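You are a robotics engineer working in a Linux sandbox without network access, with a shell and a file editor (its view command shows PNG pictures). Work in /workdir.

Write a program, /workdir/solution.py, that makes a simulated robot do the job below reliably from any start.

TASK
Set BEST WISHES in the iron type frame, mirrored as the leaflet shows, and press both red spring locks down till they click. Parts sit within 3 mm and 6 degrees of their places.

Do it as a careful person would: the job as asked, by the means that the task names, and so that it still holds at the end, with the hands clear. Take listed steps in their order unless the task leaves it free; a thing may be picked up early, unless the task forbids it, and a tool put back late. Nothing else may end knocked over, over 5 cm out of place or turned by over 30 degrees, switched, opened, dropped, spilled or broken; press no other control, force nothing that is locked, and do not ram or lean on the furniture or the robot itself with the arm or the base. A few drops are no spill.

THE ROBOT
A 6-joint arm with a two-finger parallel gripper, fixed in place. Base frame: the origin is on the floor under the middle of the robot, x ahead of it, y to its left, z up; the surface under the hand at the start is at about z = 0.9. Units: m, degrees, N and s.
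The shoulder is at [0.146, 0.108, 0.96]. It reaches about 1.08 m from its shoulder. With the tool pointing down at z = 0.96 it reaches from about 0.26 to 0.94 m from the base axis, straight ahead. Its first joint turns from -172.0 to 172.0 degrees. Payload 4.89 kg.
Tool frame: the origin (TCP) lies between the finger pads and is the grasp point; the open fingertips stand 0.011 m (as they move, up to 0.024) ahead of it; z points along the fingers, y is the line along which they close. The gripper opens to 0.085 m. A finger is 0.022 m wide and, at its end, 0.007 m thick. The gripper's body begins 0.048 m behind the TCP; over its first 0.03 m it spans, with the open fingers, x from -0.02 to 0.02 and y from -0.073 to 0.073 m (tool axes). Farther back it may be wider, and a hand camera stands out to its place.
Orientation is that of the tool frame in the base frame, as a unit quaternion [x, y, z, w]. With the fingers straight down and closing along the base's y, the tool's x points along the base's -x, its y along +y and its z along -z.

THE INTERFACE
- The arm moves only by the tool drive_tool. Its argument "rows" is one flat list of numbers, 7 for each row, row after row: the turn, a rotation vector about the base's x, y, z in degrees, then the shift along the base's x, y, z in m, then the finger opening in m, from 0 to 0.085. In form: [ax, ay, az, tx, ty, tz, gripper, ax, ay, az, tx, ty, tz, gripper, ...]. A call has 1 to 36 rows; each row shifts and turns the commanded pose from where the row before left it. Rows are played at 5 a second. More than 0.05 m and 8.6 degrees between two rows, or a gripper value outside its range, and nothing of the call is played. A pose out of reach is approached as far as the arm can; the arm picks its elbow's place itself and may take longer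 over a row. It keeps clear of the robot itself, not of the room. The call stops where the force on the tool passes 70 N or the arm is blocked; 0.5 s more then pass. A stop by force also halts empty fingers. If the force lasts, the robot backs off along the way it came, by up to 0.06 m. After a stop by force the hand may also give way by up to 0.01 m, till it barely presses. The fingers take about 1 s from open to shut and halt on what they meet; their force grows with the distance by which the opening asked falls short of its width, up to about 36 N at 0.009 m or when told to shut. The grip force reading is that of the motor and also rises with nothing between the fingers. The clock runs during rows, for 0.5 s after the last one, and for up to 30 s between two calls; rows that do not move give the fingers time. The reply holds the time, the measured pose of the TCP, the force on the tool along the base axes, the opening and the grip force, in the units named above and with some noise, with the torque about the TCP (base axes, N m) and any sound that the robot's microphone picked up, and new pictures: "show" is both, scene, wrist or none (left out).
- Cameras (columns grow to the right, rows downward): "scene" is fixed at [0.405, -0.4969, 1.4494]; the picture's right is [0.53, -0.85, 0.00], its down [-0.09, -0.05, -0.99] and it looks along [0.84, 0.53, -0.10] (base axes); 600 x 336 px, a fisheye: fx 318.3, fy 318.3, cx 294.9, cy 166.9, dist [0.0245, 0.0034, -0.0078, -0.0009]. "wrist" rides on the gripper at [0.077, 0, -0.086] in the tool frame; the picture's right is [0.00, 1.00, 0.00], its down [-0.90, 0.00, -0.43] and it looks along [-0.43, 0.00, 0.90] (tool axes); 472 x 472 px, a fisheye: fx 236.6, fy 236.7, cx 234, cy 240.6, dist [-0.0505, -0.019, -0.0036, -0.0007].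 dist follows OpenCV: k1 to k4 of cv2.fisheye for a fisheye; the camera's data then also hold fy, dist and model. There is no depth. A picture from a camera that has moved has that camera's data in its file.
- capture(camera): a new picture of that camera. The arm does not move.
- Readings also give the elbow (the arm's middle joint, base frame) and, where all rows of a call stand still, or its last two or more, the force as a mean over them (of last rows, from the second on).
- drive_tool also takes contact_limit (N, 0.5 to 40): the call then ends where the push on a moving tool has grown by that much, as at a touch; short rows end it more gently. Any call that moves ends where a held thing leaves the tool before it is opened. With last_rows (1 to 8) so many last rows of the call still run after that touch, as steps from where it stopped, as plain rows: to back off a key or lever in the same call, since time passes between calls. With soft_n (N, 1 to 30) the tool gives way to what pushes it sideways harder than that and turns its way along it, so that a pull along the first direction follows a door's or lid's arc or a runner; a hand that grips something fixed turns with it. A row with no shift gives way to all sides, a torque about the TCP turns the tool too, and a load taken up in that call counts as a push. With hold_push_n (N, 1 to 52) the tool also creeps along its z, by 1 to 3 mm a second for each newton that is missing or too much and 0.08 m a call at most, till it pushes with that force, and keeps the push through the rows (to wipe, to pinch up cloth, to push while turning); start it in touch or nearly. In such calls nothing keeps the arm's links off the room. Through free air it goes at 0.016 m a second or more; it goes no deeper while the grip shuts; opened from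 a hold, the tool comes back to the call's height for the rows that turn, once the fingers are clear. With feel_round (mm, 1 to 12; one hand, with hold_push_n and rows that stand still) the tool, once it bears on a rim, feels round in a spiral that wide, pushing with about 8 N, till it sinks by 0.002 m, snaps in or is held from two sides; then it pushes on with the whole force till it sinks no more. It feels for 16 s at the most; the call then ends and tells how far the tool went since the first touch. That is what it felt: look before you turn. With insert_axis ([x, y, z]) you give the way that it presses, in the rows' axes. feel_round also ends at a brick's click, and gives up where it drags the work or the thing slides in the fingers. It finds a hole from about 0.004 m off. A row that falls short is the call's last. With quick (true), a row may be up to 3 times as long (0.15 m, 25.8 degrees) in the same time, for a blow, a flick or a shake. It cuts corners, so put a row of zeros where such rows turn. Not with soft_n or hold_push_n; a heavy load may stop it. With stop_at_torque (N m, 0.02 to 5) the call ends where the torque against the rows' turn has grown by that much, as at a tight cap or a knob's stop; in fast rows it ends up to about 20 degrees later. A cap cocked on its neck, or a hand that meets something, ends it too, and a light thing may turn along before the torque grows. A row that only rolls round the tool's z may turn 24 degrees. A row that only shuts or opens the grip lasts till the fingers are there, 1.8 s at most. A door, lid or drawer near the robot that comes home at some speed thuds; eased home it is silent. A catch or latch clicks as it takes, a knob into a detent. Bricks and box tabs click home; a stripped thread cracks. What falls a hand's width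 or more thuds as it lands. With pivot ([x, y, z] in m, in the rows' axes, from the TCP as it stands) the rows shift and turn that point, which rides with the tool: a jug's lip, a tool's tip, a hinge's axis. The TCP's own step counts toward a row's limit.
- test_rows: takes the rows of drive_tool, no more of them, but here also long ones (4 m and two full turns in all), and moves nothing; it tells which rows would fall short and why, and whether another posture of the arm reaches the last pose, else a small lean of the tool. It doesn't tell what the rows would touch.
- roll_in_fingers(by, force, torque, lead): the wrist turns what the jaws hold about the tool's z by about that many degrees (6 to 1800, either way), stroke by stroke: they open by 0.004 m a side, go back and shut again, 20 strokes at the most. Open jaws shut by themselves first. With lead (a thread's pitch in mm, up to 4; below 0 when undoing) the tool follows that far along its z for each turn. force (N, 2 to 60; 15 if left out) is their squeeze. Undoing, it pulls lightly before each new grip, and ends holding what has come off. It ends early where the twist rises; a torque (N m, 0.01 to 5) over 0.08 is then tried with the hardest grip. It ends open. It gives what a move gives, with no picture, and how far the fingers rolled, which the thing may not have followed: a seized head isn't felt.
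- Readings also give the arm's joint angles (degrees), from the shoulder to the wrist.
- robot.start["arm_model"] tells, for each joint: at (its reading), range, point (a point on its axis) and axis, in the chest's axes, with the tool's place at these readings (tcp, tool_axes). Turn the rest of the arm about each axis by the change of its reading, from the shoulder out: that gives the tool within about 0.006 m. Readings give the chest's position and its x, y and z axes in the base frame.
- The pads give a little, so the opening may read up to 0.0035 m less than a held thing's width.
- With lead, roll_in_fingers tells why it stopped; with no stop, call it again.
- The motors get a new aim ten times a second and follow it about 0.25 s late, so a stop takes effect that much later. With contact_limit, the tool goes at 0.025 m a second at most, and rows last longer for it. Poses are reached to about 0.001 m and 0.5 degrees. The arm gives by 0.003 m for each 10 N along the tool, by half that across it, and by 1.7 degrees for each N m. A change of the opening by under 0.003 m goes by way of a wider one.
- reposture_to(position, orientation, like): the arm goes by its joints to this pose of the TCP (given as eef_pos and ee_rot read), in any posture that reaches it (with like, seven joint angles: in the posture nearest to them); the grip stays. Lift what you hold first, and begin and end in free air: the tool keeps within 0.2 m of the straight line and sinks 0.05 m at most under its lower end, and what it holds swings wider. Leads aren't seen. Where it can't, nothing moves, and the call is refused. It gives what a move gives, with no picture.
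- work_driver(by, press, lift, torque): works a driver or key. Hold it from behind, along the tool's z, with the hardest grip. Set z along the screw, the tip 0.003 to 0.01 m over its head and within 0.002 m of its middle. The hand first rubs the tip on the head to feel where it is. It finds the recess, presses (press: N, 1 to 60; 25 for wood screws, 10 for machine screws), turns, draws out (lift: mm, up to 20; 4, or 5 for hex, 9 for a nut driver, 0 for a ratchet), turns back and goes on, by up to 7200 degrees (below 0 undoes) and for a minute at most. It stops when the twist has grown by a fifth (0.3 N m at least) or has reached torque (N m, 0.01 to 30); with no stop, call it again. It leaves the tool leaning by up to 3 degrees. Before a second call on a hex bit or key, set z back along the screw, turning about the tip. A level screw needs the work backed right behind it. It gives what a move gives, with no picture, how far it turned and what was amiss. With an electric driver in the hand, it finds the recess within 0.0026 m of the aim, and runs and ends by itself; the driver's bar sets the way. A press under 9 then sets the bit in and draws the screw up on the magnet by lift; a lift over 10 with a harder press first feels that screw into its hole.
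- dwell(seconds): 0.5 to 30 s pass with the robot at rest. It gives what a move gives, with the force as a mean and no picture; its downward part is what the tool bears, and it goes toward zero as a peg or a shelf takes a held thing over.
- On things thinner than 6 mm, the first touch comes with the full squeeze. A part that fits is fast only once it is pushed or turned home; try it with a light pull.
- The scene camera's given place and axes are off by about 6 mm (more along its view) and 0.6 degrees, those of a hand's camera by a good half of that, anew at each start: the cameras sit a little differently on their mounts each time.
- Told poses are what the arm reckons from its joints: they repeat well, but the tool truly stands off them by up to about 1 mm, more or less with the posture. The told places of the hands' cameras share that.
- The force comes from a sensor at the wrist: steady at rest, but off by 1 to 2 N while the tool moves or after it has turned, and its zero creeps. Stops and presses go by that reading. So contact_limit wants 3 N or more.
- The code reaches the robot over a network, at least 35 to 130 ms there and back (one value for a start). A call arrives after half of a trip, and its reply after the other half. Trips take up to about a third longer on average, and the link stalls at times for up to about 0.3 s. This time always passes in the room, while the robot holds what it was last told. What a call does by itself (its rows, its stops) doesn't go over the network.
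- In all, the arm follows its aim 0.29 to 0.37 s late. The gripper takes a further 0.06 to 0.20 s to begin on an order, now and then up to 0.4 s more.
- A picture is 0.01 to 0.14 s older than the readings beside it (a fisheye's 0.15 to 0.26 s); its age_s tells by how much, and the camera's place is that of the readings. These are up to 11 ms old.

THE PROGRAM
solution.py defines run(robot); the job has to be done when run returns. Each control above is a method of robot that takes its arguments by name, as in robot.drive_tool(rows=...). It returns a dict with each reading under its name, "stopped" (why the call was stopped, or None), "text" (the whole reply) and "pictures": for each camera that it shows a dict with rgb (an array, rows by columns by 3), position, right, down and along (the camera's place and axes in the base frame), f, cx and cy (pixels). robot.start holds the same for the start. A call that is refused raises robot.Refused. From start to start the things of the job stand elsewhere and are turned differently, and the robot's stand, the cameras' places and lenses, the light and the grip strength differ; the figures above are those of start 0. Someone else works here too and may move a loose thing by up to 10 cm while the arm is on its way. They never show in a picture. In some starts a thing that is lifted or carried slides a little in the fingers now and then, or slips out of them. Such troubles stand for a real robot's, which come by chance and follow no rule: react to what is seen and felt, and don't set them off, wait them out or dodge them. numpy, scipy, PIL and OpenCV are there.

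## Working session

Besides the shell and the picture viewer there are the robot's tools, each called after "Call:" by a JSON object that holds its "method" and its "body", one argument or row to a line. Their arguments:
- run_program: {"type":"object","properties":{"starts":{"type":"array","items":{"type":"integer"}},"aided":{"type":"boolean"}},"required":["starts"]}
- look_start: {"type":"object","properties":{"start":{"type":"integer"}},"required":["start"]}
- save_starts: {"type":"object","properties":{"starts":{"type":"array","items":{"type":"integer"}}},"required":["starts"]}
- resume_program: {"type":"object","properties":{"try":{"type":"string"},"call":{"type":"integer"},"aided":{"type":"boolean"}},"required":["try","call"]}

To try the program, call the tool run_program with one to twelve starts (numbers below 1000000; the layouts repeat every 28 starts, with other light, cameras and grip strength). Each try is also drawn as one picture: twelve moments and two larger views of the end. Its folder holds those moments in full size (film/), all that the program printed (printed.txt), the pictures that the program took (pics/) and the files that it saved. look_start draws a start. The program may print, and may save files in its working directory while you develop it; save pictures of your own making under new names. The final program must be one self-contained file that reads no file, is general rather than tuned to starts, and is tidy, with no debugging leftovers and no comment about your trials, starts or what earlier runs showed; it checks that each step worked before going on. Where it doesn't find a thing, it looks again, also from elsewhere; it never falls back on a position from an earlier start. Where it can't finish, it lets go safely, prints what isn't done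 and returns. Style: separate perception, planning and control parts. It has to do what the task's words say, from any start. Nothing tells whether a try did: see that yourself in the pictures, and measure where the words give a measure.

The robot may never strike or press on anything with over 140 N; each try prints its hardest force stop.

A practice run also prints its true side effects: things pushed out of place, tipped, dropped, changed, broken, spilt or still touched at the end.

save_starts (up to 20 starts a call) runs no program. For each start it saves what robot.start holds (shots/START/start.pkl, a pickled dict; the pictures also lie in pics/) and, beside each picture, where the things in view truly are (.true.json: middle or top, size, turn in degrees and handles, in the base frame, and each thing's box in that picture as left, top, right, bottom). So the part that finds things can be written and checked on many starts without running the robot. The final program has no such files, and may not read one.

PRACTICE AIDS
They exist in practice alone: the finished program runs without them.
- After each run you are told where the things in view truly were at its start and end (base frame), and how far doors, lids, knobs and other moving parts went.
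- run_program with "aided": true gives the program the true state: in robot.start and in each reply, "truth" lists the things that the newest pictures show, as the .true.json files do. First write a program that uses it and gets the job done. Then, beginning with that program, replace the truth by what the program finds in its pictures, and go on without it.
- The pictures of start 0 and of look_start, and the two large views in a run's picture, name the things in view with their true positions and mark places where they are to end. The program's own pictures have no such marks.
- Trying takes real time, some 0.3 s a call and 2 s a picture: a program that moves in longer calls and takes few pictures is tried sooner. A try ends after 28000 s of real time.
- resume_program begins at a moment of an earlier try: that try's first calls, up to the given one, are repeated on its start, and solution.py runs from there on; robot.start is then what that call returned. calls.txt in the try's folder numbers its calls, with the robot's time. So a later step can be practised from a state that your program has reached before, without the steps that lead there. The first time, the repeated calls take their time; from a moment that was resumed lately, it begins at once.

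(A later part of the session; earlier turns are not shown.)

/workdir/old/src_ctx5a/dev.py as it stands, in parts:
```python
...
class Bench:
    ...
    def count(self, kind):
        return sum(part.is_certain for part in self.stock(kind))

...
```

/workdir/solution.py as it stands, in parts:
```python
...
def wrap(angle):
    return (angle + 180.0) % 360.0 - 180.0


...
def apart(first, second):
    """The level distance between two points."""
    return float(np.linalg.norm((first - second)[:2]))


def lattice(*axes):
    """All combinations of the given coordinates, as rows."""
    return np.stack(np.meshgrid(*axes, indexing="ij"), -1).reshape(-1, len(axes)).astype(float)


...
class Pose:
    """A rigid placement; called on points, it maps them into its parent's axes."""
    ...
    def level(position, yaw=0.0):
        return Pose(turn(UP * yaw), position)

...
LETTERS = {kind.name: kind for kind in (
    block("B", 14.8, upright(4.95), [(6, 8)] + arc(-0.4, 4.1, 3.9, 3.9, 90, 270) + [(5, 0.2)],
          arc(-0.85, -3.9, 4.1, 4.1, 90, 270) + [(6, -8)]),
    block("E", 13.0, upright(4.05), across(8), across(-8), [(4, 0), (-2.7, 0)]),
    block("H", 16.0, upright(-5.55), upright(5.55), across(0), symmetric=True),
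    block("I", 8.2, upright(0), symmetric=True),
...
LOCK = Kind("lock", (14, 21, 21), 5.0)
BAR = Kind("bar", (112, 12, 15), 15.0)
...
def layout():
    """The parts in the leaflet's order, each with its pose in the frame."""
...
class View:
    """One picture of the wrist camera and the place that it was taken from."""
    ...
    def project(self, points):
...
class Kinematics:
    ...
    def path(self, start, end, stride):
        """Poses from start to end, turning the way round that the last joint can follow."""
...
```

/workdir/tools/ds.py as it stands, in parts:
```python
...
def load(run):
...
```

Call:
{"method": "run_program", "body": {
  "starts": [20,21,22,23,24,25,26,27]
}}

```text
start 20: the program ran to its end; ended at 566 s after 365 calls; force stops 0; side effects: none; picture: runs/034_start20/film.png
truly, at the start (base frame, m): spacing bar middle [0.524, 0.021, 0.907], turned -161.0 degrees; diamond block middle [0.91, -0.067, 0.912], turned 6.0 degrees; letter t block middle [0.443, -0.049, 0.912], turned -115.0 degrees; letter s block middle [0.577, 0.086, 0.912], turned -70.0 degrees; letter e block middle [0.454, -0.297, 0.916], turned 71.0 degrees; letter b block middle [0.752, 0.119, 0.912], turned 28.0 degrees; diamond block middle [0.352, -0.148, 0.912], turned 17.0 degrees; letter s block middle [0.708, -0.195, 0.912], turned -59.0 degrees; letter e block middle [0.327, -0.327, 0.912], turned -121.0 degrees; letter h block middle [0.817, 0.034, 0.912], turned 68.0 degrees; letter s block middle [0.611, -0.003, 0.912], turned -156.0 degrees; letter i block middle [0.761, -0.183, 0.912], turned 27.0 degrees; letter w block middle [0.634, 0.141, 0.912], turned 174.0 degrees; spring lock middle [0.49, -0.063, 0.91], turned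 -14.0 degrees; spring lock middle [0.584, -0.046, 0.91], turned -60.0 degrees; iron type frame middle [0.612, -0.145, 0.911], turned -135.0 degrees
truly, at the end (base frame, m): spacing bar middle [0.612, -0.145, 0.92], turned -135.0 degrees; diamond block middle [0.604, -0.177, 0.925], turned -135.0 degrees; letter t block middle [0.644, -0.137, 0.925], turned -135.0 degrees; letter s block middle [0.631, -0.101, 0.925], turned -135.0 degrees; letter e block middle [0.625, -0.156, 0.925], turned -135.0 degrees; letter b block middle [0.615, -0.166, 0.925], turned -135.0 degrees; diamond block middle [0.655, -0.126, 0.925], turned -135.0 degrees; letter s block middle [0.601, -0.132, 0.925], turned 45.0 degrees; letter e block middle [0.622, -0.111, 0.925], turned -135.0 degrees; letter h block middle [0.612, -0.122, 0.925], turned -135.0 degrees; letter s block middle [0.634, -0.147, 0.925], turned 45.0 degrees; letter i block middle [0.593, -0.14, 0.925], turned -135.0 degrees; letter w block middle [0.582, -0.15, 0.925], turned -135.0 degrees; spring lock middle [0.593, -0.188, 0.924], turned 45.0 degrees; spring lock middle [0.569, -0.164, 0.924], turned 45.0 degrees; iron type frame middle [0.612, -0.145, 0.911], turned -135.0 degrees
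The type is set and both locks have clicked.

start 21: the program ran to its end; ended at 595 s after 365 calls; force stops 0; side effects: none; picture: runs/034_start21/film.png
truly, at the start (base frame, m): spacing bar middle [0.427, 0.089, 0.907], turned 146.0 degrees; diamond block middle [0.301, 0.394, 0.912], turned 169.0 degrees; letter t block middle [0.313, 0.106, 0.912], turned -76.0 degrees; letter s block middle [0.371, 0.541, 0.912], turned -96.0 degrees; letter e block middle [0.301, 0.438, 0.912], turned -82.0 degrees; letter b block middle [0.321, 0.51, 0.912], turned -2.0 degrees; diamond block middle [0.563, 0.32, 0.912], turned -3.0 degrees; letter s block middle [0.344, 0.379, 0.912], turned -174.0 degrees; letter e block middle [0.293, 0.2, 0.912], turned -164.0 degrees; letter h block middle [0.292, 0.675, 0.912], turned -107.0 degrees; letter s block middle [0.587, 0.396, 0.912], turned 116.0 degrees; letter i block middle [0.308, 0.343, 0.912], turned 141.0 degrees; letter w block middle [0.378, 0.71, 0.912], turned -92.0 degrees; spring lock middle [0.578, 0.506, 0.91], turned -129.0 degrees; spring lock middle [0.28, 0.261, 0.91], turned 68.0 degrees; iron type frame middle [0.485, 0.43, 0.911], turned -90.0 degrees
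truly, at the end (base frame, m): spacing bar middle [0.485, 0.43, 0.92], turned -90.0 degrees; diamond block middle [0.502, 0.474, 0.925], turned -90.0 degrees; letter t block middle [0.502, 0.459, 0.925], turned -90.0 degrees; letter s block middle [0.468, 0.474, 0.925], turned 90.0 degrees; letter e block middle [0.502, 0.431, 0.925], turned -90.0 degrees; letter b block middle [0.502, 0.417, 0.925], turned -89.0 degrees; diamond block middle [0.502, 0.402, 0.925], turned -90.0 degrees; letter s block middle [0.502, 0.445, 0.925], turned -90.0 degrees; letter e block middle [0.469, 0.461, 0.925], turned -90.0 degrees; letter h block middle [0.469, 0.446, 0.925], turned 90.0 degrees; letter s block middle [0.468, 0.431, 0.925], turned -90.0 degrees; letter i block middle [0.469, 0.42, 0.925], turned -90.0 degrees; letter w block middle [0.469, 0.405, 0.925], turned -90.0 degrees; spring lock middle [0.468, 0.386, 0.924], turned 90.0 degrees; spring lock middle [0.502, 0.386, 0.924], turned 91.0 degrees; iron type frame middle [0.485, 0.43, 0.911], turned -90.0 degrees
The type is set and both locks have clicked.

start 22: the program ran to its end; ended at 704 s after 414 calls; force stops 0; side effects: none; picture: runs/034_start22/film.png
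truly, at the start (base frame, m): spacing bar middle [0.694, 0.206, 0.907], turned -158.0 degrees; diamond block middle [0.518, 0.068, 0.912], turned -109.0 degrees; letter t block middle [0.621, 0.006, 0.912], turned 18.0 degrees; letter s block middle [0.909, 0.028, 0.916], turned -121.0 degrees; letter e block middle [0.608, -0.253, 0.916], turned -142.0 degrees; letter b block middle [0.953, 0.142, 0.912], turned 95.0 degrees; diamond block middle [0.419, -0.073, 0.912], turned -46.0 degrees; letter s block middle [0.912, 0.173, 0.912], turned -148.0 degrees; letter e block middle [0.548, 0.034, 0.912], turned 35.0 degrees; letter h block middle [0.864, -0.063, 0.912], turned -86.0 degrees; letter s block middle [0.532, -0.278, 0.912], turned -105.0 degrees; letter i block middle [0.449, -0.221, 0.912], turned 109.0 degrees; letter w block middle [1.04, 0.042, 0.912], turned 103.0 degrees; spring lock middle [0.753, -0.141, 0.91], turned -136.0 degrees; spring lock middle [0.598, 0.046, 0.91], turned 37.0 degrees
truly, at the end (base frame, m): spacing bar middle [0.718, -0.038, 0.92], turned -135.0 degrees; diamond block middle [0.71, -0.071, 0.925], turned 45.0 degrees; letter t block middle [0.75, -0.03, 0.925], turned -135.0 degrees; letter s block middle [0.707, -0.026, 0.925], turned 45.0 degrees; letter e block middle [0.731, -0.05, 0.925], turned -135.0 degrees; letter b block middle [0.721, -0.06, 0.925], turned -135.0 degrees; diamond block middle [0.761, -0.02, 0.925], turned 45.0 degrees; letter s block middle [0.737, 0.005, 0.925], turned 45.0 degrees; letter e block middle [0.728, -0.005, 0.925], turned -135.0 degrees; letter h block middle [0.717, -0.015, 0.925], turned 45.0 degrees; letter s block middle [0.74, -0.041, 0.925], turned 45.0 degrees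; letter i block middle [0.699, -0.034, 0.925], turned -135.0 degrees; letter w block middle [0.688, -0.044, 0.925], turned -135.0 degrees; spring lock middle [0.699, -0.082, 0.924], turned -135.0 degrees; spring lock middle [0.675, -0.058, 0.924], turned 45.0 degrees; iron type frame middle [0.718, -0.039, 0.911], turned -135.0 degrees
The type is set and both locks have clicked.

start 23: the program ran to its end; ended at 637 s after 383 calls; force stops 0; side effects: none; picture: runs/034_start23/film.png
truly, at the start (base frame, m): spacing bar middle [0.607, -0.142, 0.907], turned -125.0 degrees; diamond block middle [0.919, -0.147, 0.916], turned 42.0 degrees; letter t block middle [0.596, -0.477, 0.912], turned -162.0 degrees; letter s block middle [0.82, 0.05, 0.912], turned -32.0 degrees; letter e block middle [0.54, -0.228, 0.912], turned -136.0 degrees; letter b block middle [0.656, -0.008, 0.912], turned 103.0 degrees; diamond block middle [0.45, -0.173, 0.912], turned -179.0 degrees; letter s block middle [0.788, -0.269, 0.912], turned 154.0 degrees; letter e block middle [0.654, -0.355, 0.912], turned 176.0 degrees; letter h block middle [0.827, -0.148, 0.916], turned 85.0 degrees; letter s block middle [0.717, -0.361, 0.912], turned -154.0 degrees; letter i block middle [0.377, -0.384, 0.912], turned -93.0 degrees; letter w block middle [0.76, -0.32, 0.912], turned -116.0 degrees; spring lock middle [0.773, 0.108, 0.91], turned 42.0 degrees; spring lock middle [0.523, -0.146, 0.91], turned -94.0 degrees; iron type frame middle [0.682, -0.215, 0.911], turned -135.0 degrees
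truly, at the end (base frame, m): spacing bar middle [0.683, -0.216, 0.92], turned 45.0 degrees; diamond block middle [0.675, -0.248, 0.925], turned -135.0 degrees; letter t block middle [0.715, -0.207, 0.925], turned -135.0 degrees; letter s block middle [0.705, -0.217, 0.925], turned 45.0 degrees; letter e block middle [0.695, -0.227, 0.925], turned -135.0 degrees; letter b block middle [0.685, -0.237, 0.925], turned -135.0 degrees; diamond block middle [0.725, -0.197, 0.925], turned 45.0 degrees; letter s block middle [0.702, -0.172, 0.925], turned -135.0 degrees; letter e block middle [0.692, -0.182, 0.925], turned -135.0 degrees; letter h block middle [0.682, -0.192, 0.925], turned -135.0 degrees; letter s block middle [0.672, -0.203, 0.925], turned 45.0 degrees; letter i block middle [0.664, -0.211, 0.925], turned 45.0 degrees; letter w block middle [0.653, -0.221, 0.925], turned -135.0 degrees; spring lock middle [0.663, -0.259, 0.924], turned 45.0 degrees; spring lock middle [0.639, -0.234, 0.924], turned -134.0 degrees; iron type frame middle [0.683, -0.215, 0.911], turned -135.0 degrees
The type is set and both locks have clicked.

start 24: the program ran to its end; ended at 686 s after 401 calls; force stops 0; side effects: none; picture: runs/034_start24/film.png
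truly, at the start (base frame, m): spacing bar middle [0.421, -0.296, 0.907], turned 78.0 degrees; diamond block middle [0.538, -0.289, 0.912], turned 104.0 degrees; letter t block middle [0.53, -0.343, 0.912], turned -36.0 degrees; letter s block middle [0.641, -0.094, 0.912], turned 144.0 degrees; letter e block middle [0.685, -0.71, 0.912], turned 137.0 degrees; letter b block middle [0.456, -0.401, 0.912], turned 165.0 degrees; diamond block middle [0.496, -0.462, 0.912], turned -111.0 degrees; letter s block middle [0.583, -0.157, 0.916], turned -110.0 degrees; letter h block middle [0.733, -0.342, 0.912], turned -63.0 degrees; letter s block middle [0.436, -0.585, 0.912], turned 100.0 degrees; letter i block middle [0.733, -0.461, 0.912], turned 139.0 degrees; letter w block middle [0.863, -0.123, 0.912], turned 64.0 degrees; spring lock middle [0.471, -0.094, 0.91], turned -88.0 degrees; spring lock middle [0.445, -0.54, 0.91], turned 110.0 degrees; iron type frame middle [0.635, -0.37, 0.911], turned -90.0 degrees; type tray middle [0.617, -0.191, 0.905], turned -90.0 degrees
truly, at the end (base frame, m): spacing bar middle [0.635, -0.37, 0.92], turned -90.0 degrees; diamond block middle [0.652, -0.326, 0.925], turned -90.0 degrees; letter t block middle [0.652, -0.341, 0.925], turned -90.0 degrees; letter s block middle [0.619, -0.369, 0.925], turned -90.0 degrees; letter e block middle [0.618, -0.339, 0.925], turned -90.0 degrees; letter b block middle [0.652, -0.383, 0.925], turned -90.0 degrees; diamond block middle [0.652, -0.398, 0.925], turned 90.0 degrees; letter s block middle [0.618, -0.326, 0.925], turned 90.0 degrees; letter e block middle [0.652, -0.369, 0.925], turned -90.0 degrees; letter h block middle [0.618, -0.354, 0.925], turned 90.0 degrees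; letter s block middle [0.652, -0.355, 0.925], turned -90.0 degrees; letter i block middle [0.619, -0.38, 0.925], turned -90.0 degrees; letter w block middle [0.618, -0.395, 0.925], turned -90.0 degrees; spring lock middle [0.652, -0.414, 0.924], turned -90.0 degrees; spring lock middle [0.618, -0.414, 0.924], turned 90.0 degrees; iron type frame middle [0.635, -0.37, 0.911], turned -90.0 degrees
truly, parts that move: left stock cupboard door turns from 0 (shut) to 108 (open) degrees: 0 at the start, 0 to 0 on the way, 0 at the end
The type is set and both locks have clicked.

start 25: the program ran to its end; ended at 618 s after 391 calls; force stops 0; side effects: none; picture: runs/034_start25/film.png
truly, at the start (base frame, m): spacing bar middle [0.408, -0.356, 0.907], turned -3.0 degrees; diamond block middle [0.728, -0.572, 0.912], turned -30.0 degrees; letter t block middle [0.099, -0.473, 0.912], turned 152.0 degrees; letter s block middle [0.632, -0.442, 0.916], turned -73.0 degrees; letter e block middle [0.113, -0.418, 0.912], turned 178.0 degrees; letter b block middle [0.585, -0.542, 0.916], turned 86.0 degrees; diamond block middle [0.273, -0.307, 0.912], turned -160.0 degrees; letter s block middle [0.513, -0.396, 0.912], turned -78.0 degrees; letter e block middle [0.457, -0.291, 0.912], turned 59.0 degrees; letter h block middle [0.58, -0.291, 0.912], turned 108.0 degrees; letter s block middle [0.269, -0.442, 0.916], turned -164.0 degrees; letter i block middle [0.349, -0.394, 0.912], turned -38.0 degrees; letter w block middle [0.703, -0.304, 0.912], turned 45.0 degrees; spring lock middle [0.521, -0.356, 0.91], turned 63.0 degrees; spring lock middle [0.355, -0.3, 0.91], turned -13.0 degrees
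truly, at the end (base frame, m): spacing bar middle [0.43, -0.485, 0.92], turned 0.0 degrees; diamond block middle [0.402, -0.502, 0.925], turned 180.0 degrees; letter t block middle [0.459, -0.502, 0.925], turned 180.0 degrees; letter s block middle [0.431, -0.468, 0.925], turned 0.0 degrees; letter e block middle [0.431, -0.502, 0.925], turned 180.0 degrees; letter b block middle [0.417, -0.502, 0.925], turned 180.0 degrees; diamond block middle [0.474, -0.502, 0.925], turned 0.0 degrees; letter s block middle [0.444, -0.502, 0.925], turned 0.0 degrees; letter e block middle [0.461, -0.469, 0.925], turned -180.0 degrees; letter h block middle [0.446, -0.469, 0.925], turned -180.0 degrees; letter s block middle [0.474, -0.469, 0.925], turned 180.0 degrees; letter i block middle [0.42, -0.468, 0.925], turned 0.0 degrees; letter w block middle [0.405, -0.468, 0.925], turned -180.0 degrees; spring lock middle [0.386, -0.502, 0.924], turned 1.0 degrees; spring lock middle [0.386, -0.468, 0.924], turned 0.0 degrees; iron type frame middle [0.43, -0.485, 0.911], turned 180.0 degrees
The type is set and both locks have clicked.

start 26: the program ran to its end; ended at 754 s after 452 calls; force stops 0; side effects: none; picture: runs/034_start26/film.png
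truly, at the start (base frame, m): spacing bar middle [0.579, -0.092, 0.907], turned -35.0 degrees; diamond block middle [0.832, -0.194, 0.912], turned 133.0 degrees; letter t block middle [0.42, -0.257, 0.912], turned -85.0 degrees; letter s block middle [0.696, 0.064, 0.912], turned 91.0 degrees; letter e block middle [0.701, -0.011, 0.912], turned -127.0 degrees; letter b block middle [1.013, 0.015, 0.912], turned -55.0 degrees; diamond block middle [0.642, -0.308, 0.916], turned 176.0 degrees; letter s block middle [0.864, 0.003, 0.916], turned -65.0 degrees; letter e block middle [0.641, -0.024, 0.912], turned -24.0 degrees; letter h block middle [0.788, -0.278, 0.912], turned -179.0 degrees; letter s block middle [0.624, -0.186, 0.912], turned -117.0 degrees; letter i block middle [0.464, -0.142, 0.912], turned 8.0 degrees; letter w block middle [1.015, -0.073, 0.912], turned 116.0 degrees; spring lock middle [0.497, -0.109, 0.91], turned 159.0 degrees; spring lock middle [0.497, -0.288, 0.91], turned 62.0 degrees; letter o block middle [0.563, -0.267, 0.916], turned -141.0 degrees
truly, at the end (base frame, m): spacing bar middle [0.754, -0.145, 0.92], turned 45.0 degrees; diamond block middle [0.745, -0.177, 0.925], turned -135.0 degrees; letter t block middle [0.786, -0.137, 0.925], turned -135.0 degrees; letter s block middle [0.773, -0.102, 0.925], turned -135.0 degrees; letter e block middle [0.763, -0.111, 0.925], turned -135.0 degrees; letter b block middle [0.756, -0.166, 0.925], turned -135.0 degrees; diamond block middle [0.796, -0.126, 0.925], turned 45.0 degrees; letter s block middle [0.776, -0.147, 0.925], turned 45.0 degrees; letter e block middle [0.766, -0.156, 0.925], turned -135.0 degrees; letter h block middle [0.752, -0.121, 0.925], turned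 45.0 degrees; letter s block middle [0.742, -0.132, 0.925], turned 45.0 degrees; letter i block middle [0.735, -0.14, 0.925], turned -135.0 degrees; letter w block middle [0.723, -0.15, 0.925], turned -135.0 degrees; spring lock middle [0.71, -0.164, 0.924], turned 45.0 degrees; spring lock middle [0.734, -0.188, 0.924], turned 45.0 degrees; iron type frame middle [0.753, -0.145, 0.911], turned -135.0 degrees
The type is set and both locks have clicked.

start 27: the program ran to its end; ended at 575 s after 371 calls; force stops 0; side effects: none; picture: runs/034_start27/film.png
truly, at the start (base frame, m): spacing bar middle [0.458, -0.117, 0.907], turned 54.0 degrees; diamond block middle [0.838, -0.071, 0.916], turned -61.0 degrees; letter t block middle [0.599, -0.225, 0.912], turned -157.0 degrees; letter s block middle [0.762, 0.067, 0.916], turned 161.0 degrees; letter e block middle [0.677, 0.001, 0.912], turned 120.0 degrees; letter b block middle [0.77, -0.201, 0.912], turned 117.0 degrees; diamond block middle [0.388, -0.188, 0.912], turned -110.0 degrees; letter s block middle [0.727, -0.294, 0.912], turned 161.0 degrees; letter e block middle [0.753, -0.241, 0.912], turned -120.0 degrees; letter h block middle [0.856, -0.158, 0.912], turned 68.0 degrees; letter s block middle [0.609, 0.041, 0.912], turned -121.0 degrees; letter i block middle [0.428, -0.354, 0.912], turned -147.0 degrees; letter w block middle [0.66, 0.099, 0.912], turned -96.0 degrees; spring lock middle [0.56, 0.0, 0.91], turned 113.0 degrees; spring lock middle [0.542, -0.138, 0.91], turned -72.0 degrees; letter o block middle [0.492, -0.267, 0.916], turned -141.0 degrees
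truly, at the end (base frame, m): spacing bar middle [0.682, -0.145, 0.92], turned -135.0 degrees; diamond block middle [0.725, -0.126, 0.925], turned 45.0 degrees; letter t block middle [0.715, -0.136, 0.925], turned -135.0 degrees; letter s block middle [0.705, -0.146, 0.925], turned -135.0 degrees; letter e block middle [0.695, -0.156, 0.925], turned -135.0 degrees; letter b block middle [0.685, -0.166, 0.925], turned -135.0 degrees; diamond block middle [0.675, -0.177, 0.925], turned 45.0 degrees; letter s block middle [0.671, -0.132, 0.925], turned -135.0 degrees; letter e block middle [0.692, -0.111, 0.925], turned -135.0 degrees; letter h block middle [0.682, -0.121, 0.925], turned -135.0 degrees; letter s block middle [0.701, -0.101, 0.925], turned 45.0 degrees; letter i block middle [0.663, -0.139, 0.925], turned 45.0 degrees; letter w block middle [0.653, -0.15, 0.925], turned -135.0 degrees; spring lock middle [0.663, -0.188, 0.924], turned 45.0 degrees; spring lock middle [0.639, -0.164, 0.924], turned -135.0 degrees; iron type frame middle [0.682, -0.145, 0.911], turned -135.0 degrees
The type is set and both locks have clicked.
```

View /workdir/runs/034_start21/film.png

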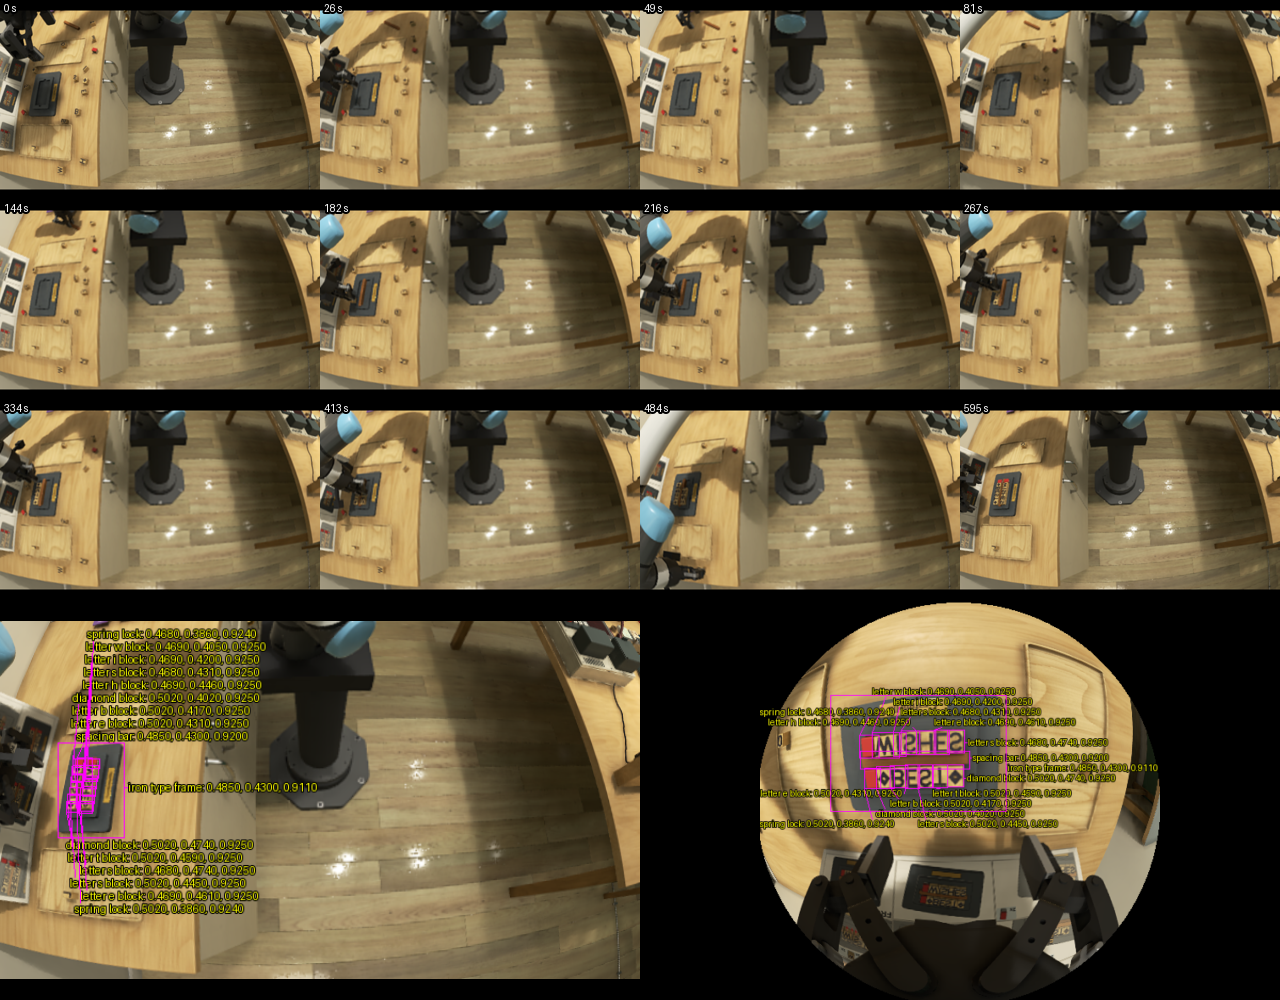

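```bash
cd /workdir; ls runs/034_start21 runs/034_start21/film; ls runs/034_start21/pics | tail -4; for s in 20 21 22 23 24 25 26 27; do cat runs/034_start$s/printed.txt; done; head -c 900 runs/034_start21/pics/$(ls runs/034_start21/pics | grep json | tail -1)
```

```text
runs/034_start21:
calls.txt
film
film.png
pics
printed.txt
solution.py

runs/034_start21/film:
00_0s.png
01_26s.png
02_49s.png
03_81s.png
04_144s.png
05_182s.png
06_216s.png
07_267s.png
08_334s.png
09_413s.png
10_484s.png
11_595s.png
401_wrist.json
401_wrist.png
403_wrist.json
403_wrist.png
The type is set and both locks have clicked.
The type is set and both locks have clicked.
The type is set and both locks have clicked.
The type is set and both locks have clicked.
The type is set and both locks have clicked.
The type is set and both locks have clicked.
The type is set and both locks have clicked.
The type is set and both locks have clicked.
{"position": [0.4447, 0.4745, 1.0697], "right": [0.0026, 1.0, 0.0002], "down": [0.9027, -0.0025, 0.4301], "along": [0.4301, -0.001, -0.9027], "f": 236.6, "cx": 234.0, "cy": 240.6, "fy": 236.7, "dist": [-0.0505, -0.019, -0.0036, -0.0007], "model": "fisheye", "age_s": 0.182}
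```

Call:
{"method": "run_program", "body": {
  "starts": [49,52,53,50,54,57]
}}

```text
start 49: the program ran to its end; ended at 580 s after 375 calls; force stops 0; side effects: none; picture: runs/035_start49/film.png
truly, at the start (base frame, m): spacing bar middle [0.427, 0.089, 0.907], turned 146.0 degrees; diamond block middle [0.301, 0.394, 0.912], turned 169.0 degrees; letter t block middle [0.313, 0.106, 0.912], turned -76.0 degrees; letter s block middle [0.371, 0.541, 0.912], turned -96.0 degrees; letter e block middle [0.301, 0.438, 0.912], turned -82.0 degrees; letter b block middle [0.321, 0.51, 0.912], turned -2.0 degrees; diamond block middle [0.563, 0.32, 0.912], turned -3.0 degrees; letter s block middle [0.344, 0.379, 0.912], turned -174.0 degrees; letter e block middle [0.293, 0.2, 0.912], turned -164.0 degrees; letter h block middle [0.292, 0.675, 0.912], turned -107.0 degrees; letter s block middle [0.587, 0.396, 0.912], turned 116.0 degrees; letter i block middle [0.308, 0.343, 0.912], turned 141.0 degrees; letter w block middle [0.378, 0.71, 0.912], turned -92.0 degrees; spring lock middle [0.578, 0.506, 0.91], turned -129.0 degrees; spring lock middle [0.28, 0.261, 0.91], turned 68.0 degrees
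truly, at the end (base frame, m): spacing bar middle [0.485, 0.43, 0.92], turned -90.0 degrees; diamond block middle [0.502, 0.474, 0.925], turned -90.0 degrees; letter t block middle [0.502, 0.459, 0.925], turned -90.0 degrees; letter s block middle [0.468, 0.474, 0.925], turned 90.0 degrees; letter e block middle [0.468, 0.461, 0.925], turned -90.0 degrees; letter b block middle [0.502, 0.417, 0.925], turned -90.0 degrees; diamond block middle [0.502, 0.402, 0.925], turned -90.0 degrees; letter s block middle [0.502, 0.445, 0.925], turned 90.0 degrees; letter e block middle [0.502, 0.431, 0.925], turned -90.0 degrees; letter h block middle [0.468, 0.446, 0.925], turned 90.0 degrees; letter s block middle [0.468, 0.431, 0.925], turned -90.0 degrees; letter i block middle [0.468, 0.42, 0.925], turned -90.0 degrees; letter w block middle [0.468, 0.405, 0.925], turned -90.0 degrees; spring lock middle [0.468, 0.386, 0.924], turned 90.0 degrees; spring lock middle [0.502, 0.386, 0.924], turned 90.0 degrees; iron type frame middle [0.485, 0.43, 0.911], turned -90.0 degrees
The type is set and both locks have clicked.

start 52: the program ran to its end; ended at 637 s after 394 calls; force stops 0; side effects: none; picture: runs/035_start52/film.png
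truly, at the start (base frame, m): spacing bar middle [0.421, -0.296, 0.907], turned 78.0 degrees; diamond block middle [0.538, -0.289, 0.912], turned 104.0 degrees; letter t block middle [0.53, -0.343, 0.912], turned -36.0 degrees; letter s block middle [0.641, -0.094, 0.912], turned 144.0 degrees; letter e block middle [0.685, -0.71, 0.912], turned 137.0 degrees; letter b block middle [0.456, -0.401, 0.912], turned 165.0 degrees; diamond block middle [0.496, -0.462, 0.912], turned -111.0 degrees; letter s block middle [0.583, -0.157, 0.916], turned -110.0 degrees; letter e block middle [0.622, -0.531, 0.916], turned 18.0 degrees; letter h block middle [0.733, -0.342, 0.912], turned -63.0 degrees; letter s block middle [0.436, -0.585, 0.912], turned 100.0 degrees; letter i block middle [0.733, -0.461, 0.912], turned 139.0 degrees; letter w block middle [0.863, -0.123, 0.912], turned 64.0 degrees; spring lock middle [0.471, -0.094, 0.91], turned -88.0 degrees; spring lock middle [0.445, -0.54, 0.91], turned 110.0 degrees; letter l block middle [0.644, -0.165, 0.916], turned -93.0 degrees
truly, at the end (base frame, m): spacing bar middle [0.635, -0.37, 0.92], turned -90.0 degrees; diamond block middle [0.652, -0.398, 0.925], turned -90.0 degrees; letter t block middle [0.652, -0.341, 0.925], turned -90.0 degrees; letter s block middle [0.618, -0.369, 0.925], turned -90.0 degrees; letter e block middle [0.618, -0.339, 0.925], turned -90.0 degrees; letter b block middle [0.652, -0.383, 0.925], turned -90.0 degrees; diamond block middle [0.652, -0.326, 0.925], turned -90.0 degrees; letter s block middle [0.618, -0.326, 0.925], turned 90.0 degrees; letter e block middle [0.652, -0.369, 0.925], turned -90.0 degrees; letter h block middle [0.618, -0.354, 0.925], turned 90.0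 degrees; letter s block middle [0.652, -0.355, 0.925], turned -90.0 degrees; letter i block middle [0.618, -0.38, 0.925], turned -90.0 degrees; letter w block middle [0.618, -0.395, 0.925], turned -90.0 degrees; spring lock middle [0.652, -0.414, 0.924], turned -90.0 degrees; spring lock middle [0.618, -0.414, 0.924], turned 90.0 degrees; iron type frame middle [0.635, -0.37, 0.911], turned -90.0 degrees
The type is set and both locks have clicked.

start 53: the program ran to its end; ended at 613 s after 393 calls; force stops 0; side effects: none; picture: runs/035_start53/film.png
truly, at the start (base frame, m): spacing bar middle [0.408, -0.356, 0.907], turned -3.0 degrees; diamond block middle [0.728, -0.572, 0.912], turned -30.0 degrees; letter t block middle [0.099, -0.473, 0.912], turned 152.0 degrees; letter s block middle [0.632, -0.442, 0.916], turned -73.0 degrees; letter e block middle [0.113, -0.418, 0.912], turned 178.0 degrees; letter b block middle [0.585, -0.542, 0.916], turned 86.0 degrees; diamond block middle [0.273, -0.307, 0.912], turned -160.0 degrees; letter s block middle [0.513, -0.396, 0.912], turned -78.0 degrees; letter e block middle [0.457, -0.291, 0.912], turned 59.0 degrees; letter h block middle [0.58, -0.291, 0.912], turned 108.0 degrees; letter s block middle [0.269, -0.442, 0.916], turned -164.0 degrees; letter i block middle [0.349, -0.394, 0.912], turned -38.0 degrees; letter w block middle [0.703, -0.304, 0.912], turned 45.0 degrees; spring lock middle [0.521, -0.356, 0.91], turned 63.0 degrees; spring lock middle [0.355, -0.3, 0.91], turned -13.0 degrees; letter o block middle [0.209, -0.437, 0.916], turned 174.0 degrees
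truly, at the end (base frame, m): spacing bar middle [0.43, -0.485, 0.92], turned 0.0 degrees; diamond block middle [0.402, -0.502, 0.925], turned 180.0 degrees; letter t block middle [0.459, -0.502, 0.925], turned 180.0 degrees; letter s block middle [0.431, -0.468, 0.925], turned 180.0 degrees; letter e block middle [0.431, -0.502, 0.925], turned 180.0 degrees; letter b block middle [0.417, -0.502, 0.925], turned 180.0 degrees; diamond block middle [0.474, -0.502, 0.925], turned 0.0 degrees; letter s block middle [0.444, -0.502, 0.925], turned 0.0 degrees; letter e block middle [0.461, -0.468, 0.925], turned 180.0 degrees; letter h block middle [0.446, -0.469, 0.925], turned 180.0 degrees; letter s block middle [0.474, -0.468, 0.925], turned 0.0 degrees; letter i block middle [0.42, -0.469, 0.925], turned 0.0 degrees; letter w block middle [0.405, -0.469, 0.925], turned 180.0 degrees; spring lock middle [0.386, -0.502, 0.924], turned 0.0 degrees; spring lock middle [0.386, -0.468, 0.924], turned 0.0 degrees; iron type frame middle [0.43, -0.485, 0.911], turned 180.0 degrees
The type is set and both locks have clicked.

start 50: the program ran to its end; ended at 656 s after 409 calls; force stops 0; side effects: none; picture: runs/035_start50/film.png
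truly, at the start (base frame, m): spacing bar middle [0.694, 0.206, 0.907], turned -158.0 degrees; diamond block middle [0.518, 0.068, 0.912], turned -109.0 degrees; letter t block middle [0.621, 0.006, 0.912], turned 18.0 degrees; letter s block middle [0.909, 0.028, 0.916], turned -121.0 degrees; letter e block middle [0.608, -0.253, 0.916], turned -142.0 degrees; diamond block middle [0.419, -0.073, 0.912], turned -46.0 degrees; letter e block middle [0.548, 0.034, 0.912], turned 35.0 degrees; letter h block middle [0.864, -0.063, 0.912], turned -86.0 degrees; letter s block middle [0.532, -0.278, 0.912], turned -105.0 degrees; letter i block middle [0.449, -0.221, 0.912], turned 109.0 degrees; letter w block middle [1.04, 0.042, 0.912], turned 103.0 degrees; spring lock middle [0.753, -0.141, 0.91], turned -136.0 degrees; spring lock middle [0.598, 0.046, 0.91], turned 37.0 degrees; front cover middle [0.282, -0.381, 0.916], turned -135.0 degrees; green swatch card middle [0.218, -0.316, 0.915], turned -135.0 degrees; card rest middle [0.311, -0.41, 0.907], turned -135.0 degrees
truly, at the end (base frame, m): spacing bar middle [0.718, -0.038, 0.92], turned -135.0 degrees; diamond block middle [0.71, -0.071, 0.925], turned 45.0 degrees; letter t block middle [0.75, -0.03, 0.925], turned -135.0 degrees; letter s block middle [0.707, -0.026, 0.925], turned 45.0 degrees; letter e block middle [0.727, -0.005, 0.925], turned -135.0 degrees; letter b block middle [0.721, -0.06, 0.925], turned -135.0 degrees; diamond block middle [0.761, -0.02, 0.925], turned 45.0 degrees; letter s block middle [0.737, 0.005, 0.925], turned -135.0 degrees; letter e block middle [0.73, -0.05, 0.925], turned -135.0 degrees; letter h block middle [0.718, -0.015, 0.925], turned 45.0 degrees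; letter s block middle [0.74, -0.04, 0.925], turned 45.0 degrees; letter i block middle [0.699, -0.034, 0.925], turned -135.0 degrees; letter w block middle [0.689, -0.045, 0.925], turned -135.0 degrees; spring lock middle [0.675, -0.058, 0.924], turned 45.0 degrees; spring lock middle [0.699, -0.082, 0.924], turned 46.0 degrees; iron type frame middle [0.718, -0.039, 0.911], turned -135.0 degrees
truly, parts that move: left stock cupboard door turns from 0 (shut) to 108 (open) degrees: 0 at the start, 0 to 0 on the way, 0 at the end
The type is set and both locks have clicked.

start 54: the program ran to its end; ended at 666 s after 407 calls; force stops 0; side effects: none; picture: runs/035_start54/film.png
truly, at the start (base frame, m): spacing bar middle [0.579, -0.092, 0.907], turned -35.0 degrees; diamond block middle [0.832, -0.194, 0.912], turned 133.0 degrees; letter t block middle [0.42, -0.257, 0.912], turned -85.0 degrees; letter s block middle [0.696, 0.064, 0.912], turned 91.0 degrees; letter e block middle [0.701, -0.011, 0.912], turned -127.0 degrees; letter b block middle [1.013, 0.015, 0.912], turned -55.0 degrees; diamond block middle [0.642, -0.308, 0.916], turned 176.0 degrees; letter s block middle [0.864, 0.003, 0.916], turned -65.0 degrees; letter e block middle [0.641, -0.024, 0.912], turned -24.0 degrees; letter h block middle [0.788, -0.278, 0.912], turned -179.0 degrees; letter s block middle [0.624, -0.186, 0.912], turned -117.0 degrees; letter i block middle [0.464, -0.142, 0.912], turned 8.0 degrees; letter w block middle [1.015, -0.073, 0.912], turned 116.0 degrees; spring lock middle [0.497, -0.109, 0.91], turned 159.0 degrees; spring lock middle [0.497, -0.288, 0.91], turned 62.0 degrees; iron type frame middle [0.753, -0.145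, 0.911], turned -135.0 degrees
truly, at the end (base frame, m): spacing bar middle [0.754, -0.145, 0.92], turned -135.0 degrees; diamond block middle [0.745, -0.177, 0.925], turned -136.0 degrees; letter t block middle [0.786, -0.137, 0.925], turned -135.0 degrees; letter s block middle [0.773, -0.102, 0.925], turned -135.0 degrees; letter e block middle [0.763, -0.111, 0.925], turned -135.0 degrees; letter b block middle [0.756, -0.166, 0.925], turned -135.0 degrees; diamond block middle [0.796, -0.126, 0.925], turned 45.0 degrees; letter s block middle [0.775, -0.146, 0.925], turned 45.0 degrees; letter e block middle [0.766, -0.156, 0.925], turned -135.0 degrees; letter h block middle [0.753, -0.121, 0.925], turned 45.0 degrees; letter s block middle [0.742, -0.132, 0.925], turned 45.0 degrees; letter i block middle [0.735, -0.14, 0.925], turned -135.0 degrees; letter w block middle [0.723, -0.15, 0.925], turned -135.0 degrees; spring lock middle [0.734, -0.188, 0.924], turned -135.0 degrees; spring lock middle [0.71, -0.164, 0.924], turned 45.0 degrees; iron type frame middle [0.753, -0.145, 0.911], turned -135.0 degrees
The type is set and both locks have clicked.

start 57: the program ran to its end; ended at 700 s after 422 calls; force stops 0; side effects: none; picture: runs/035_start57/film.png
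truly, at the start (base frame, m): spacing bar middle [0.853, -0.061, 0.907], turned -49.0 degrees; diamond block middle [0.734, -0.197, 0.912], turned -46.0 degrees; letter t block middle [0.267, -0.252, 0.907], turned -14.0 degrees; letter s block middle [0.676, -0.226, 0.912], turned -10.0 degrees; letter e block middle [0.417, -0.443, 0.912], turned 155.0 degrees; letter b block middle [0.521, -0.044, 0.912], turned 59.0 degrees; diamond block middle [0.444, -0.048, 0.912], turned 102.0 degrees; letter s block middle [0.608, 0.03, 0.916], turned -79.0 degrees; letter e block middle [0.345, -0.392, 0.912], turned -64.0 degrees; letter h block middle [0.467, -0.154, 0.912], turned 117.0 degrees; letter s block middle [0.477, -0.297, 0.916], turned 169.0 degrees; letter i block middle [0.465, -0.48, 0.912], turned 166.0 degrees; letter w block middle [0.699, -0.072, 0.916], turned 131.0 degrees; spring lock middle [0.387, -0.088, 0.91], turned -32.0 degrees; spring lock middle [0.436, -0.106, 0.91], turned -124.0 degrees; type tray middle [0.424, -0.304, 0.905], turned -135.0 degrees
truly, at the end (base frame, m): spacing bar middle [0.576, -0.18, 0.92], turned 45.0 degrees; diamond block middle [0.619, -0.161, 0.925], turned 45.0 degrees; letter t block middle [0.609, -0.172, 0.925], turned -135.0 degrees; letter s block middle [0.596, -0.137, 0.925], turned 45.0 degrees; letter e block middle [0.589, -0.192, 0.925], turned -135.0 degrees; letter b block middle [0.579, -0.202, 0.925], turned -135.0 degrees; diamond block middle [0.568, -0.212, 0.925], turned -135.0 degrees; letter s block middle [0.599, -0.182, 0.925], turned 45.0 degrees; letter e block middle [0.586, -0.146, 0.925], turned -135.0 degrees; letter h block middle [0.576, -0.156, 0.925], turned -135.0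 degrees; letter s block middle [0.565, -0.167, 0.925], turned -135.0 degrees; letter i block middle [0.558, -0.175, 0.925], turned -135.0 degrees; letter w block middle [0.547, -0.186, 0.925], turned -135.0 degrees; spring lock middle [0.533, -0.199, 0.924], turned 45.0 degrees; spring lock middle [0.557, -0.223, 0.924], turned -134.0 degrees; iron type frame middle [0.576, -0.18, 0.911], turned -135.0 degrees
The type is set and both locks have clicked.
```

```bash
cd /workdir; cp solution.py old/solution_final_14of14.py; cat > tools/ends.py <<'E'
import sys; sys.path.insert(0,'tools')
from ds import *
import json
# frame x y yaw | kind x y yaw ... (mm), copied from the replies
T={20:"612 -145 -135|r612 -145 -135,*604 -177 -135,T644 -137 -135,S631 -101 -135,E625 -156 -135,B615 -166 -135,*655 -126 -135,S601 -132 45,E622 -111 -135,H612 -122 -135,S634 -147 45,I593 -140 -135,W582 -150 -135,l593 -188 45,l569 -164 45",
21:"485 430 -90|r485 430 -90,*502 474 -90,T502 459 -90,S468 474 90,E502 431 -90,B502 417 -89,*502 402 -90,S502 445 -90,E469 461 -90,H469 446 90,S468 431 -90,I469 420 -90,W469 405 -90,l468 386 90,l502 386 91",
22:"718 -39 -135|r718 -38 -135,*710 -71 45,T750 -30 -135,S707 -26 45,E731 -50 -135,B721 -60 -135,*761 -20 45,S737 5 45,E728 -5 -135,H717 -15 45,S740 -41 45,I699 -34 -135,W688 -44 -135,l699 -82 -135,l675 -58 45",
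23:"683 -215 -135|r683 -216 45,*675 -248 -135,T715 -207 -135,S705 -217 45,E695 -227 -135,B685 -237 -135,*725 -197 45,S702 -172 -135,E692 -182 -135,H682 -192 -135,S672 -203 45,I664 -211 45,W653 -221 -135,l663 -259 45,l639 -234 -134",
24:"635 -370 -90|r635 -370 -90,*652 -326 -90,T652 -341 -90,S619 -369 -90,E618 -339 -90,B652 -383 -90,*652 -398 90,S618 -326 90,E652 -369 -90,H618 -354 90,S652 -355 -90,I619 -380 -90,W618 -395 -90,l652 -414 -90,l618 -414 90",
25:"430 -485 180|r430 -485 0,*402 -502 180,T459 -502 180,S431 -468 0,E431 -502 180,B417 -502 180,*474 -502 0,S444 -502 0,E461 -469 -180,H446 -469 -180,S474 -469 180,I420 -468 0,W405 -468 -180,l386 -502 1,l386 -468 0",
26:"753 -145 -135|r754 -145 45,*745 -177 -135,T786 -137 -135,S773 -102 -135,E763 -111 -135,B756 -166 -135,*796 -126 45,S776 -147 45,E766 -156 -135,H752 -121 45,S742 -132 45,I735 -140 -135,W723 -150 -135,l710 -164 45,l734 -188 45",
27:"682 -145 -135|r682 -145 -135,*725 -126 45,T715 -136 -135,S705 -146 -135,E695 -156 -135,B685 -166 -135,*675 -177 45,S671 -132 -135,E692 -111 -135,H682 -121 -135,S701 -101 45,I663 -139 45,W653 -150 -135,l663 -188 45,l639 -164 -135",
49:"485 430 -90|r485 430 -90,*502 474 -90,T502 459 -90,S468 474 90,E468 461 -90,B502 417 -90,*502 402 -90,S502 445 90,E502 431 -90,H468 446 90,S468 431 -90,I468 420 -90,W468 405 -90,l468 386 90,l502 386 90",
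52:"635 -370 -90|r635 -370 -90,*652 -398 -90,T652 -341 -90,S618 -369 -90,E618 -339 -90,B652 -383 -90,*652 -326 -90,S618 -326 90,E652 -369 -90,H618 -354 90,S652 -355 -90,I618 -380 -90,W618 -395 -90,l652 -414 -90,l618 -414 90",
53:"430 -485 180|r430 -485 0,*402 -502 180,T459 -502 180,S431 -468 180,E431 -502 180,B417 -502 180,*474 -502 0,S444 -502 0,E461 -468 180,H446 -469 180,S474 -468 0,I420 -469 0,W405 -469 180,l386 -502 0,l386 -468 0",
50:"718 -39 -135|r718 -38 -135,*710 -71 45,T750 -30 -135,S707 -26 45,E727 -5 -135,B721 -60 -135,*761 -20 45,S737 5 -135,E730 -50 -135,H718 -15 45,S740 -40 45,I699 -34 -135,W689 -45 -135,l675 -58 45,l699 -82 46",
54:"753 -145 -135|r754 -145 -135,*745 -177 -136,T786 -137 -135,S773 -102 -135,E763 -111 -135,B756 -166 -135,*796 -126 45,S775 -146 45,E766 -156 -135,H753 -121 45,S742 -132 45,I735 -140 -135,W723 -150 -135,l734 -188 -135,l710 -164 45",
57:"576 -180 -135|r576 -180 45,*619 -161 45,T609 -172 -135,S596 -137 45,E589 -192 -135,B579 -202 -135,*568 -212 -135,S599 -182 45,E586 -146 -135,H576 -156 -135,S565 -167 -135,I558 -175 -135,W547 -186 -135,l533 -199 45,l557 -223 -134"}
K={**LETTERS,'l':LOCK,'r':BAR}; ims=[]
for s,t in T.items():
    f,ps=t.split('|'); x,y,a=map(float,f.split()); F=Pose.level((x,y,900),a); S=layout(); d=[];e=[]
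    for p in ps.split(','):
        k=K[p[0]]; x,y,w=map(float,p[1:].split()); q=min((q for q in S if q.kind is k),key=lambda q:apart(F(q.centre),np.r_[x,y,0])); S.remove(q)
        d.append(apart(F(q.centre),np.r_[x,y,0])); e.append(min(abs(wrap(w-a+h)) for h in (0,180)[:1+k.symmetric]))
    run=glob.glob('runs/03[45]_start%d'%s)[0]
    c=''.join(l.split()[-1][0] for l in open(run+'/calls.txt') if l[0].isdigit())
    import re; groups=[m.group().count('c') for m in re.finditer(r'c(d{1,2}c)*',c)]
    print(s,'worst %.1f mm %.0f deg'%(max(d),max(e)),'long look groups',[(i,g) for i,g in enumerate(groups) if g>4][1:])
    j=sorted(glob.glob(run+'/pics/*wrist.json'))[-1]; P=json.load(open(j)); P['rgb']=cv2.imread(j[:-4]+'png')
    v=View(dict(pictures=dict(wrist=P),ee_rot=[0,0,0,1],eef_pos=[0,0,0],grip_width=.085))
    g=F(lattice(np.arange(-70,70,.5),np.arange(45,-45,-.5),[35]).reshape(280,180,3).transpose(1,0,2))
    im=cv2.remap(P['rgb'],v.project(g).astype(np.float32),None,cv2.INTER_CUBIC); cv2.putText(im,str(s),(3,16),0,.6,(0,255,255),2); ims.append(im)
ims+=[ims[0]*0]; cv2.imwrite('v/a.png',np.vstack([np.hstack(ims[i:i+5]) for i in (0,5,10)]))
E
python tools/ends.py
```

```text
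20 worst 0.9 mm 0 deg long look groups [(27, 5)]
21 worst 1.0 mm 1 deg long look groups [(27, 5)]
22 worst 1.0 mm 0 deg long look groups [(30, 5)]
23 worst 2.1 mm 1 deg long look groups [(13, 11), (27, 5)]
24 worst 0.9 mm 0 deg long look groups [(29, 5)]
25 worst 1.0 mm 1 deg long look groups [(28, 5)]
26 worst 1.0 mm 0 deg long look groups [(29, 5), (30, 14), (32, 7)]
27 worst 1.1 mm 0 deg long look groups [(23, 7), (27, 5)]
49 worst 0.9 mm 0 deg long look groups [(5, 11), (27, 5)]
52 worst 0.9 mm 0 deg long look groups [(29, 5)]
53 worst 0.9 mm 0 deg long look groups [(14, 6), (28, 5)]
50 worst 1.0 mm 1 deg long look groups [(29, 5)]
54 worst 1.0 mm 1 deg long look groups [(18, 11), (29, 5)]
57 worst 1.0 mm 1 deg long look groups [(5, 7), (6, 6), (29, 5)]
```

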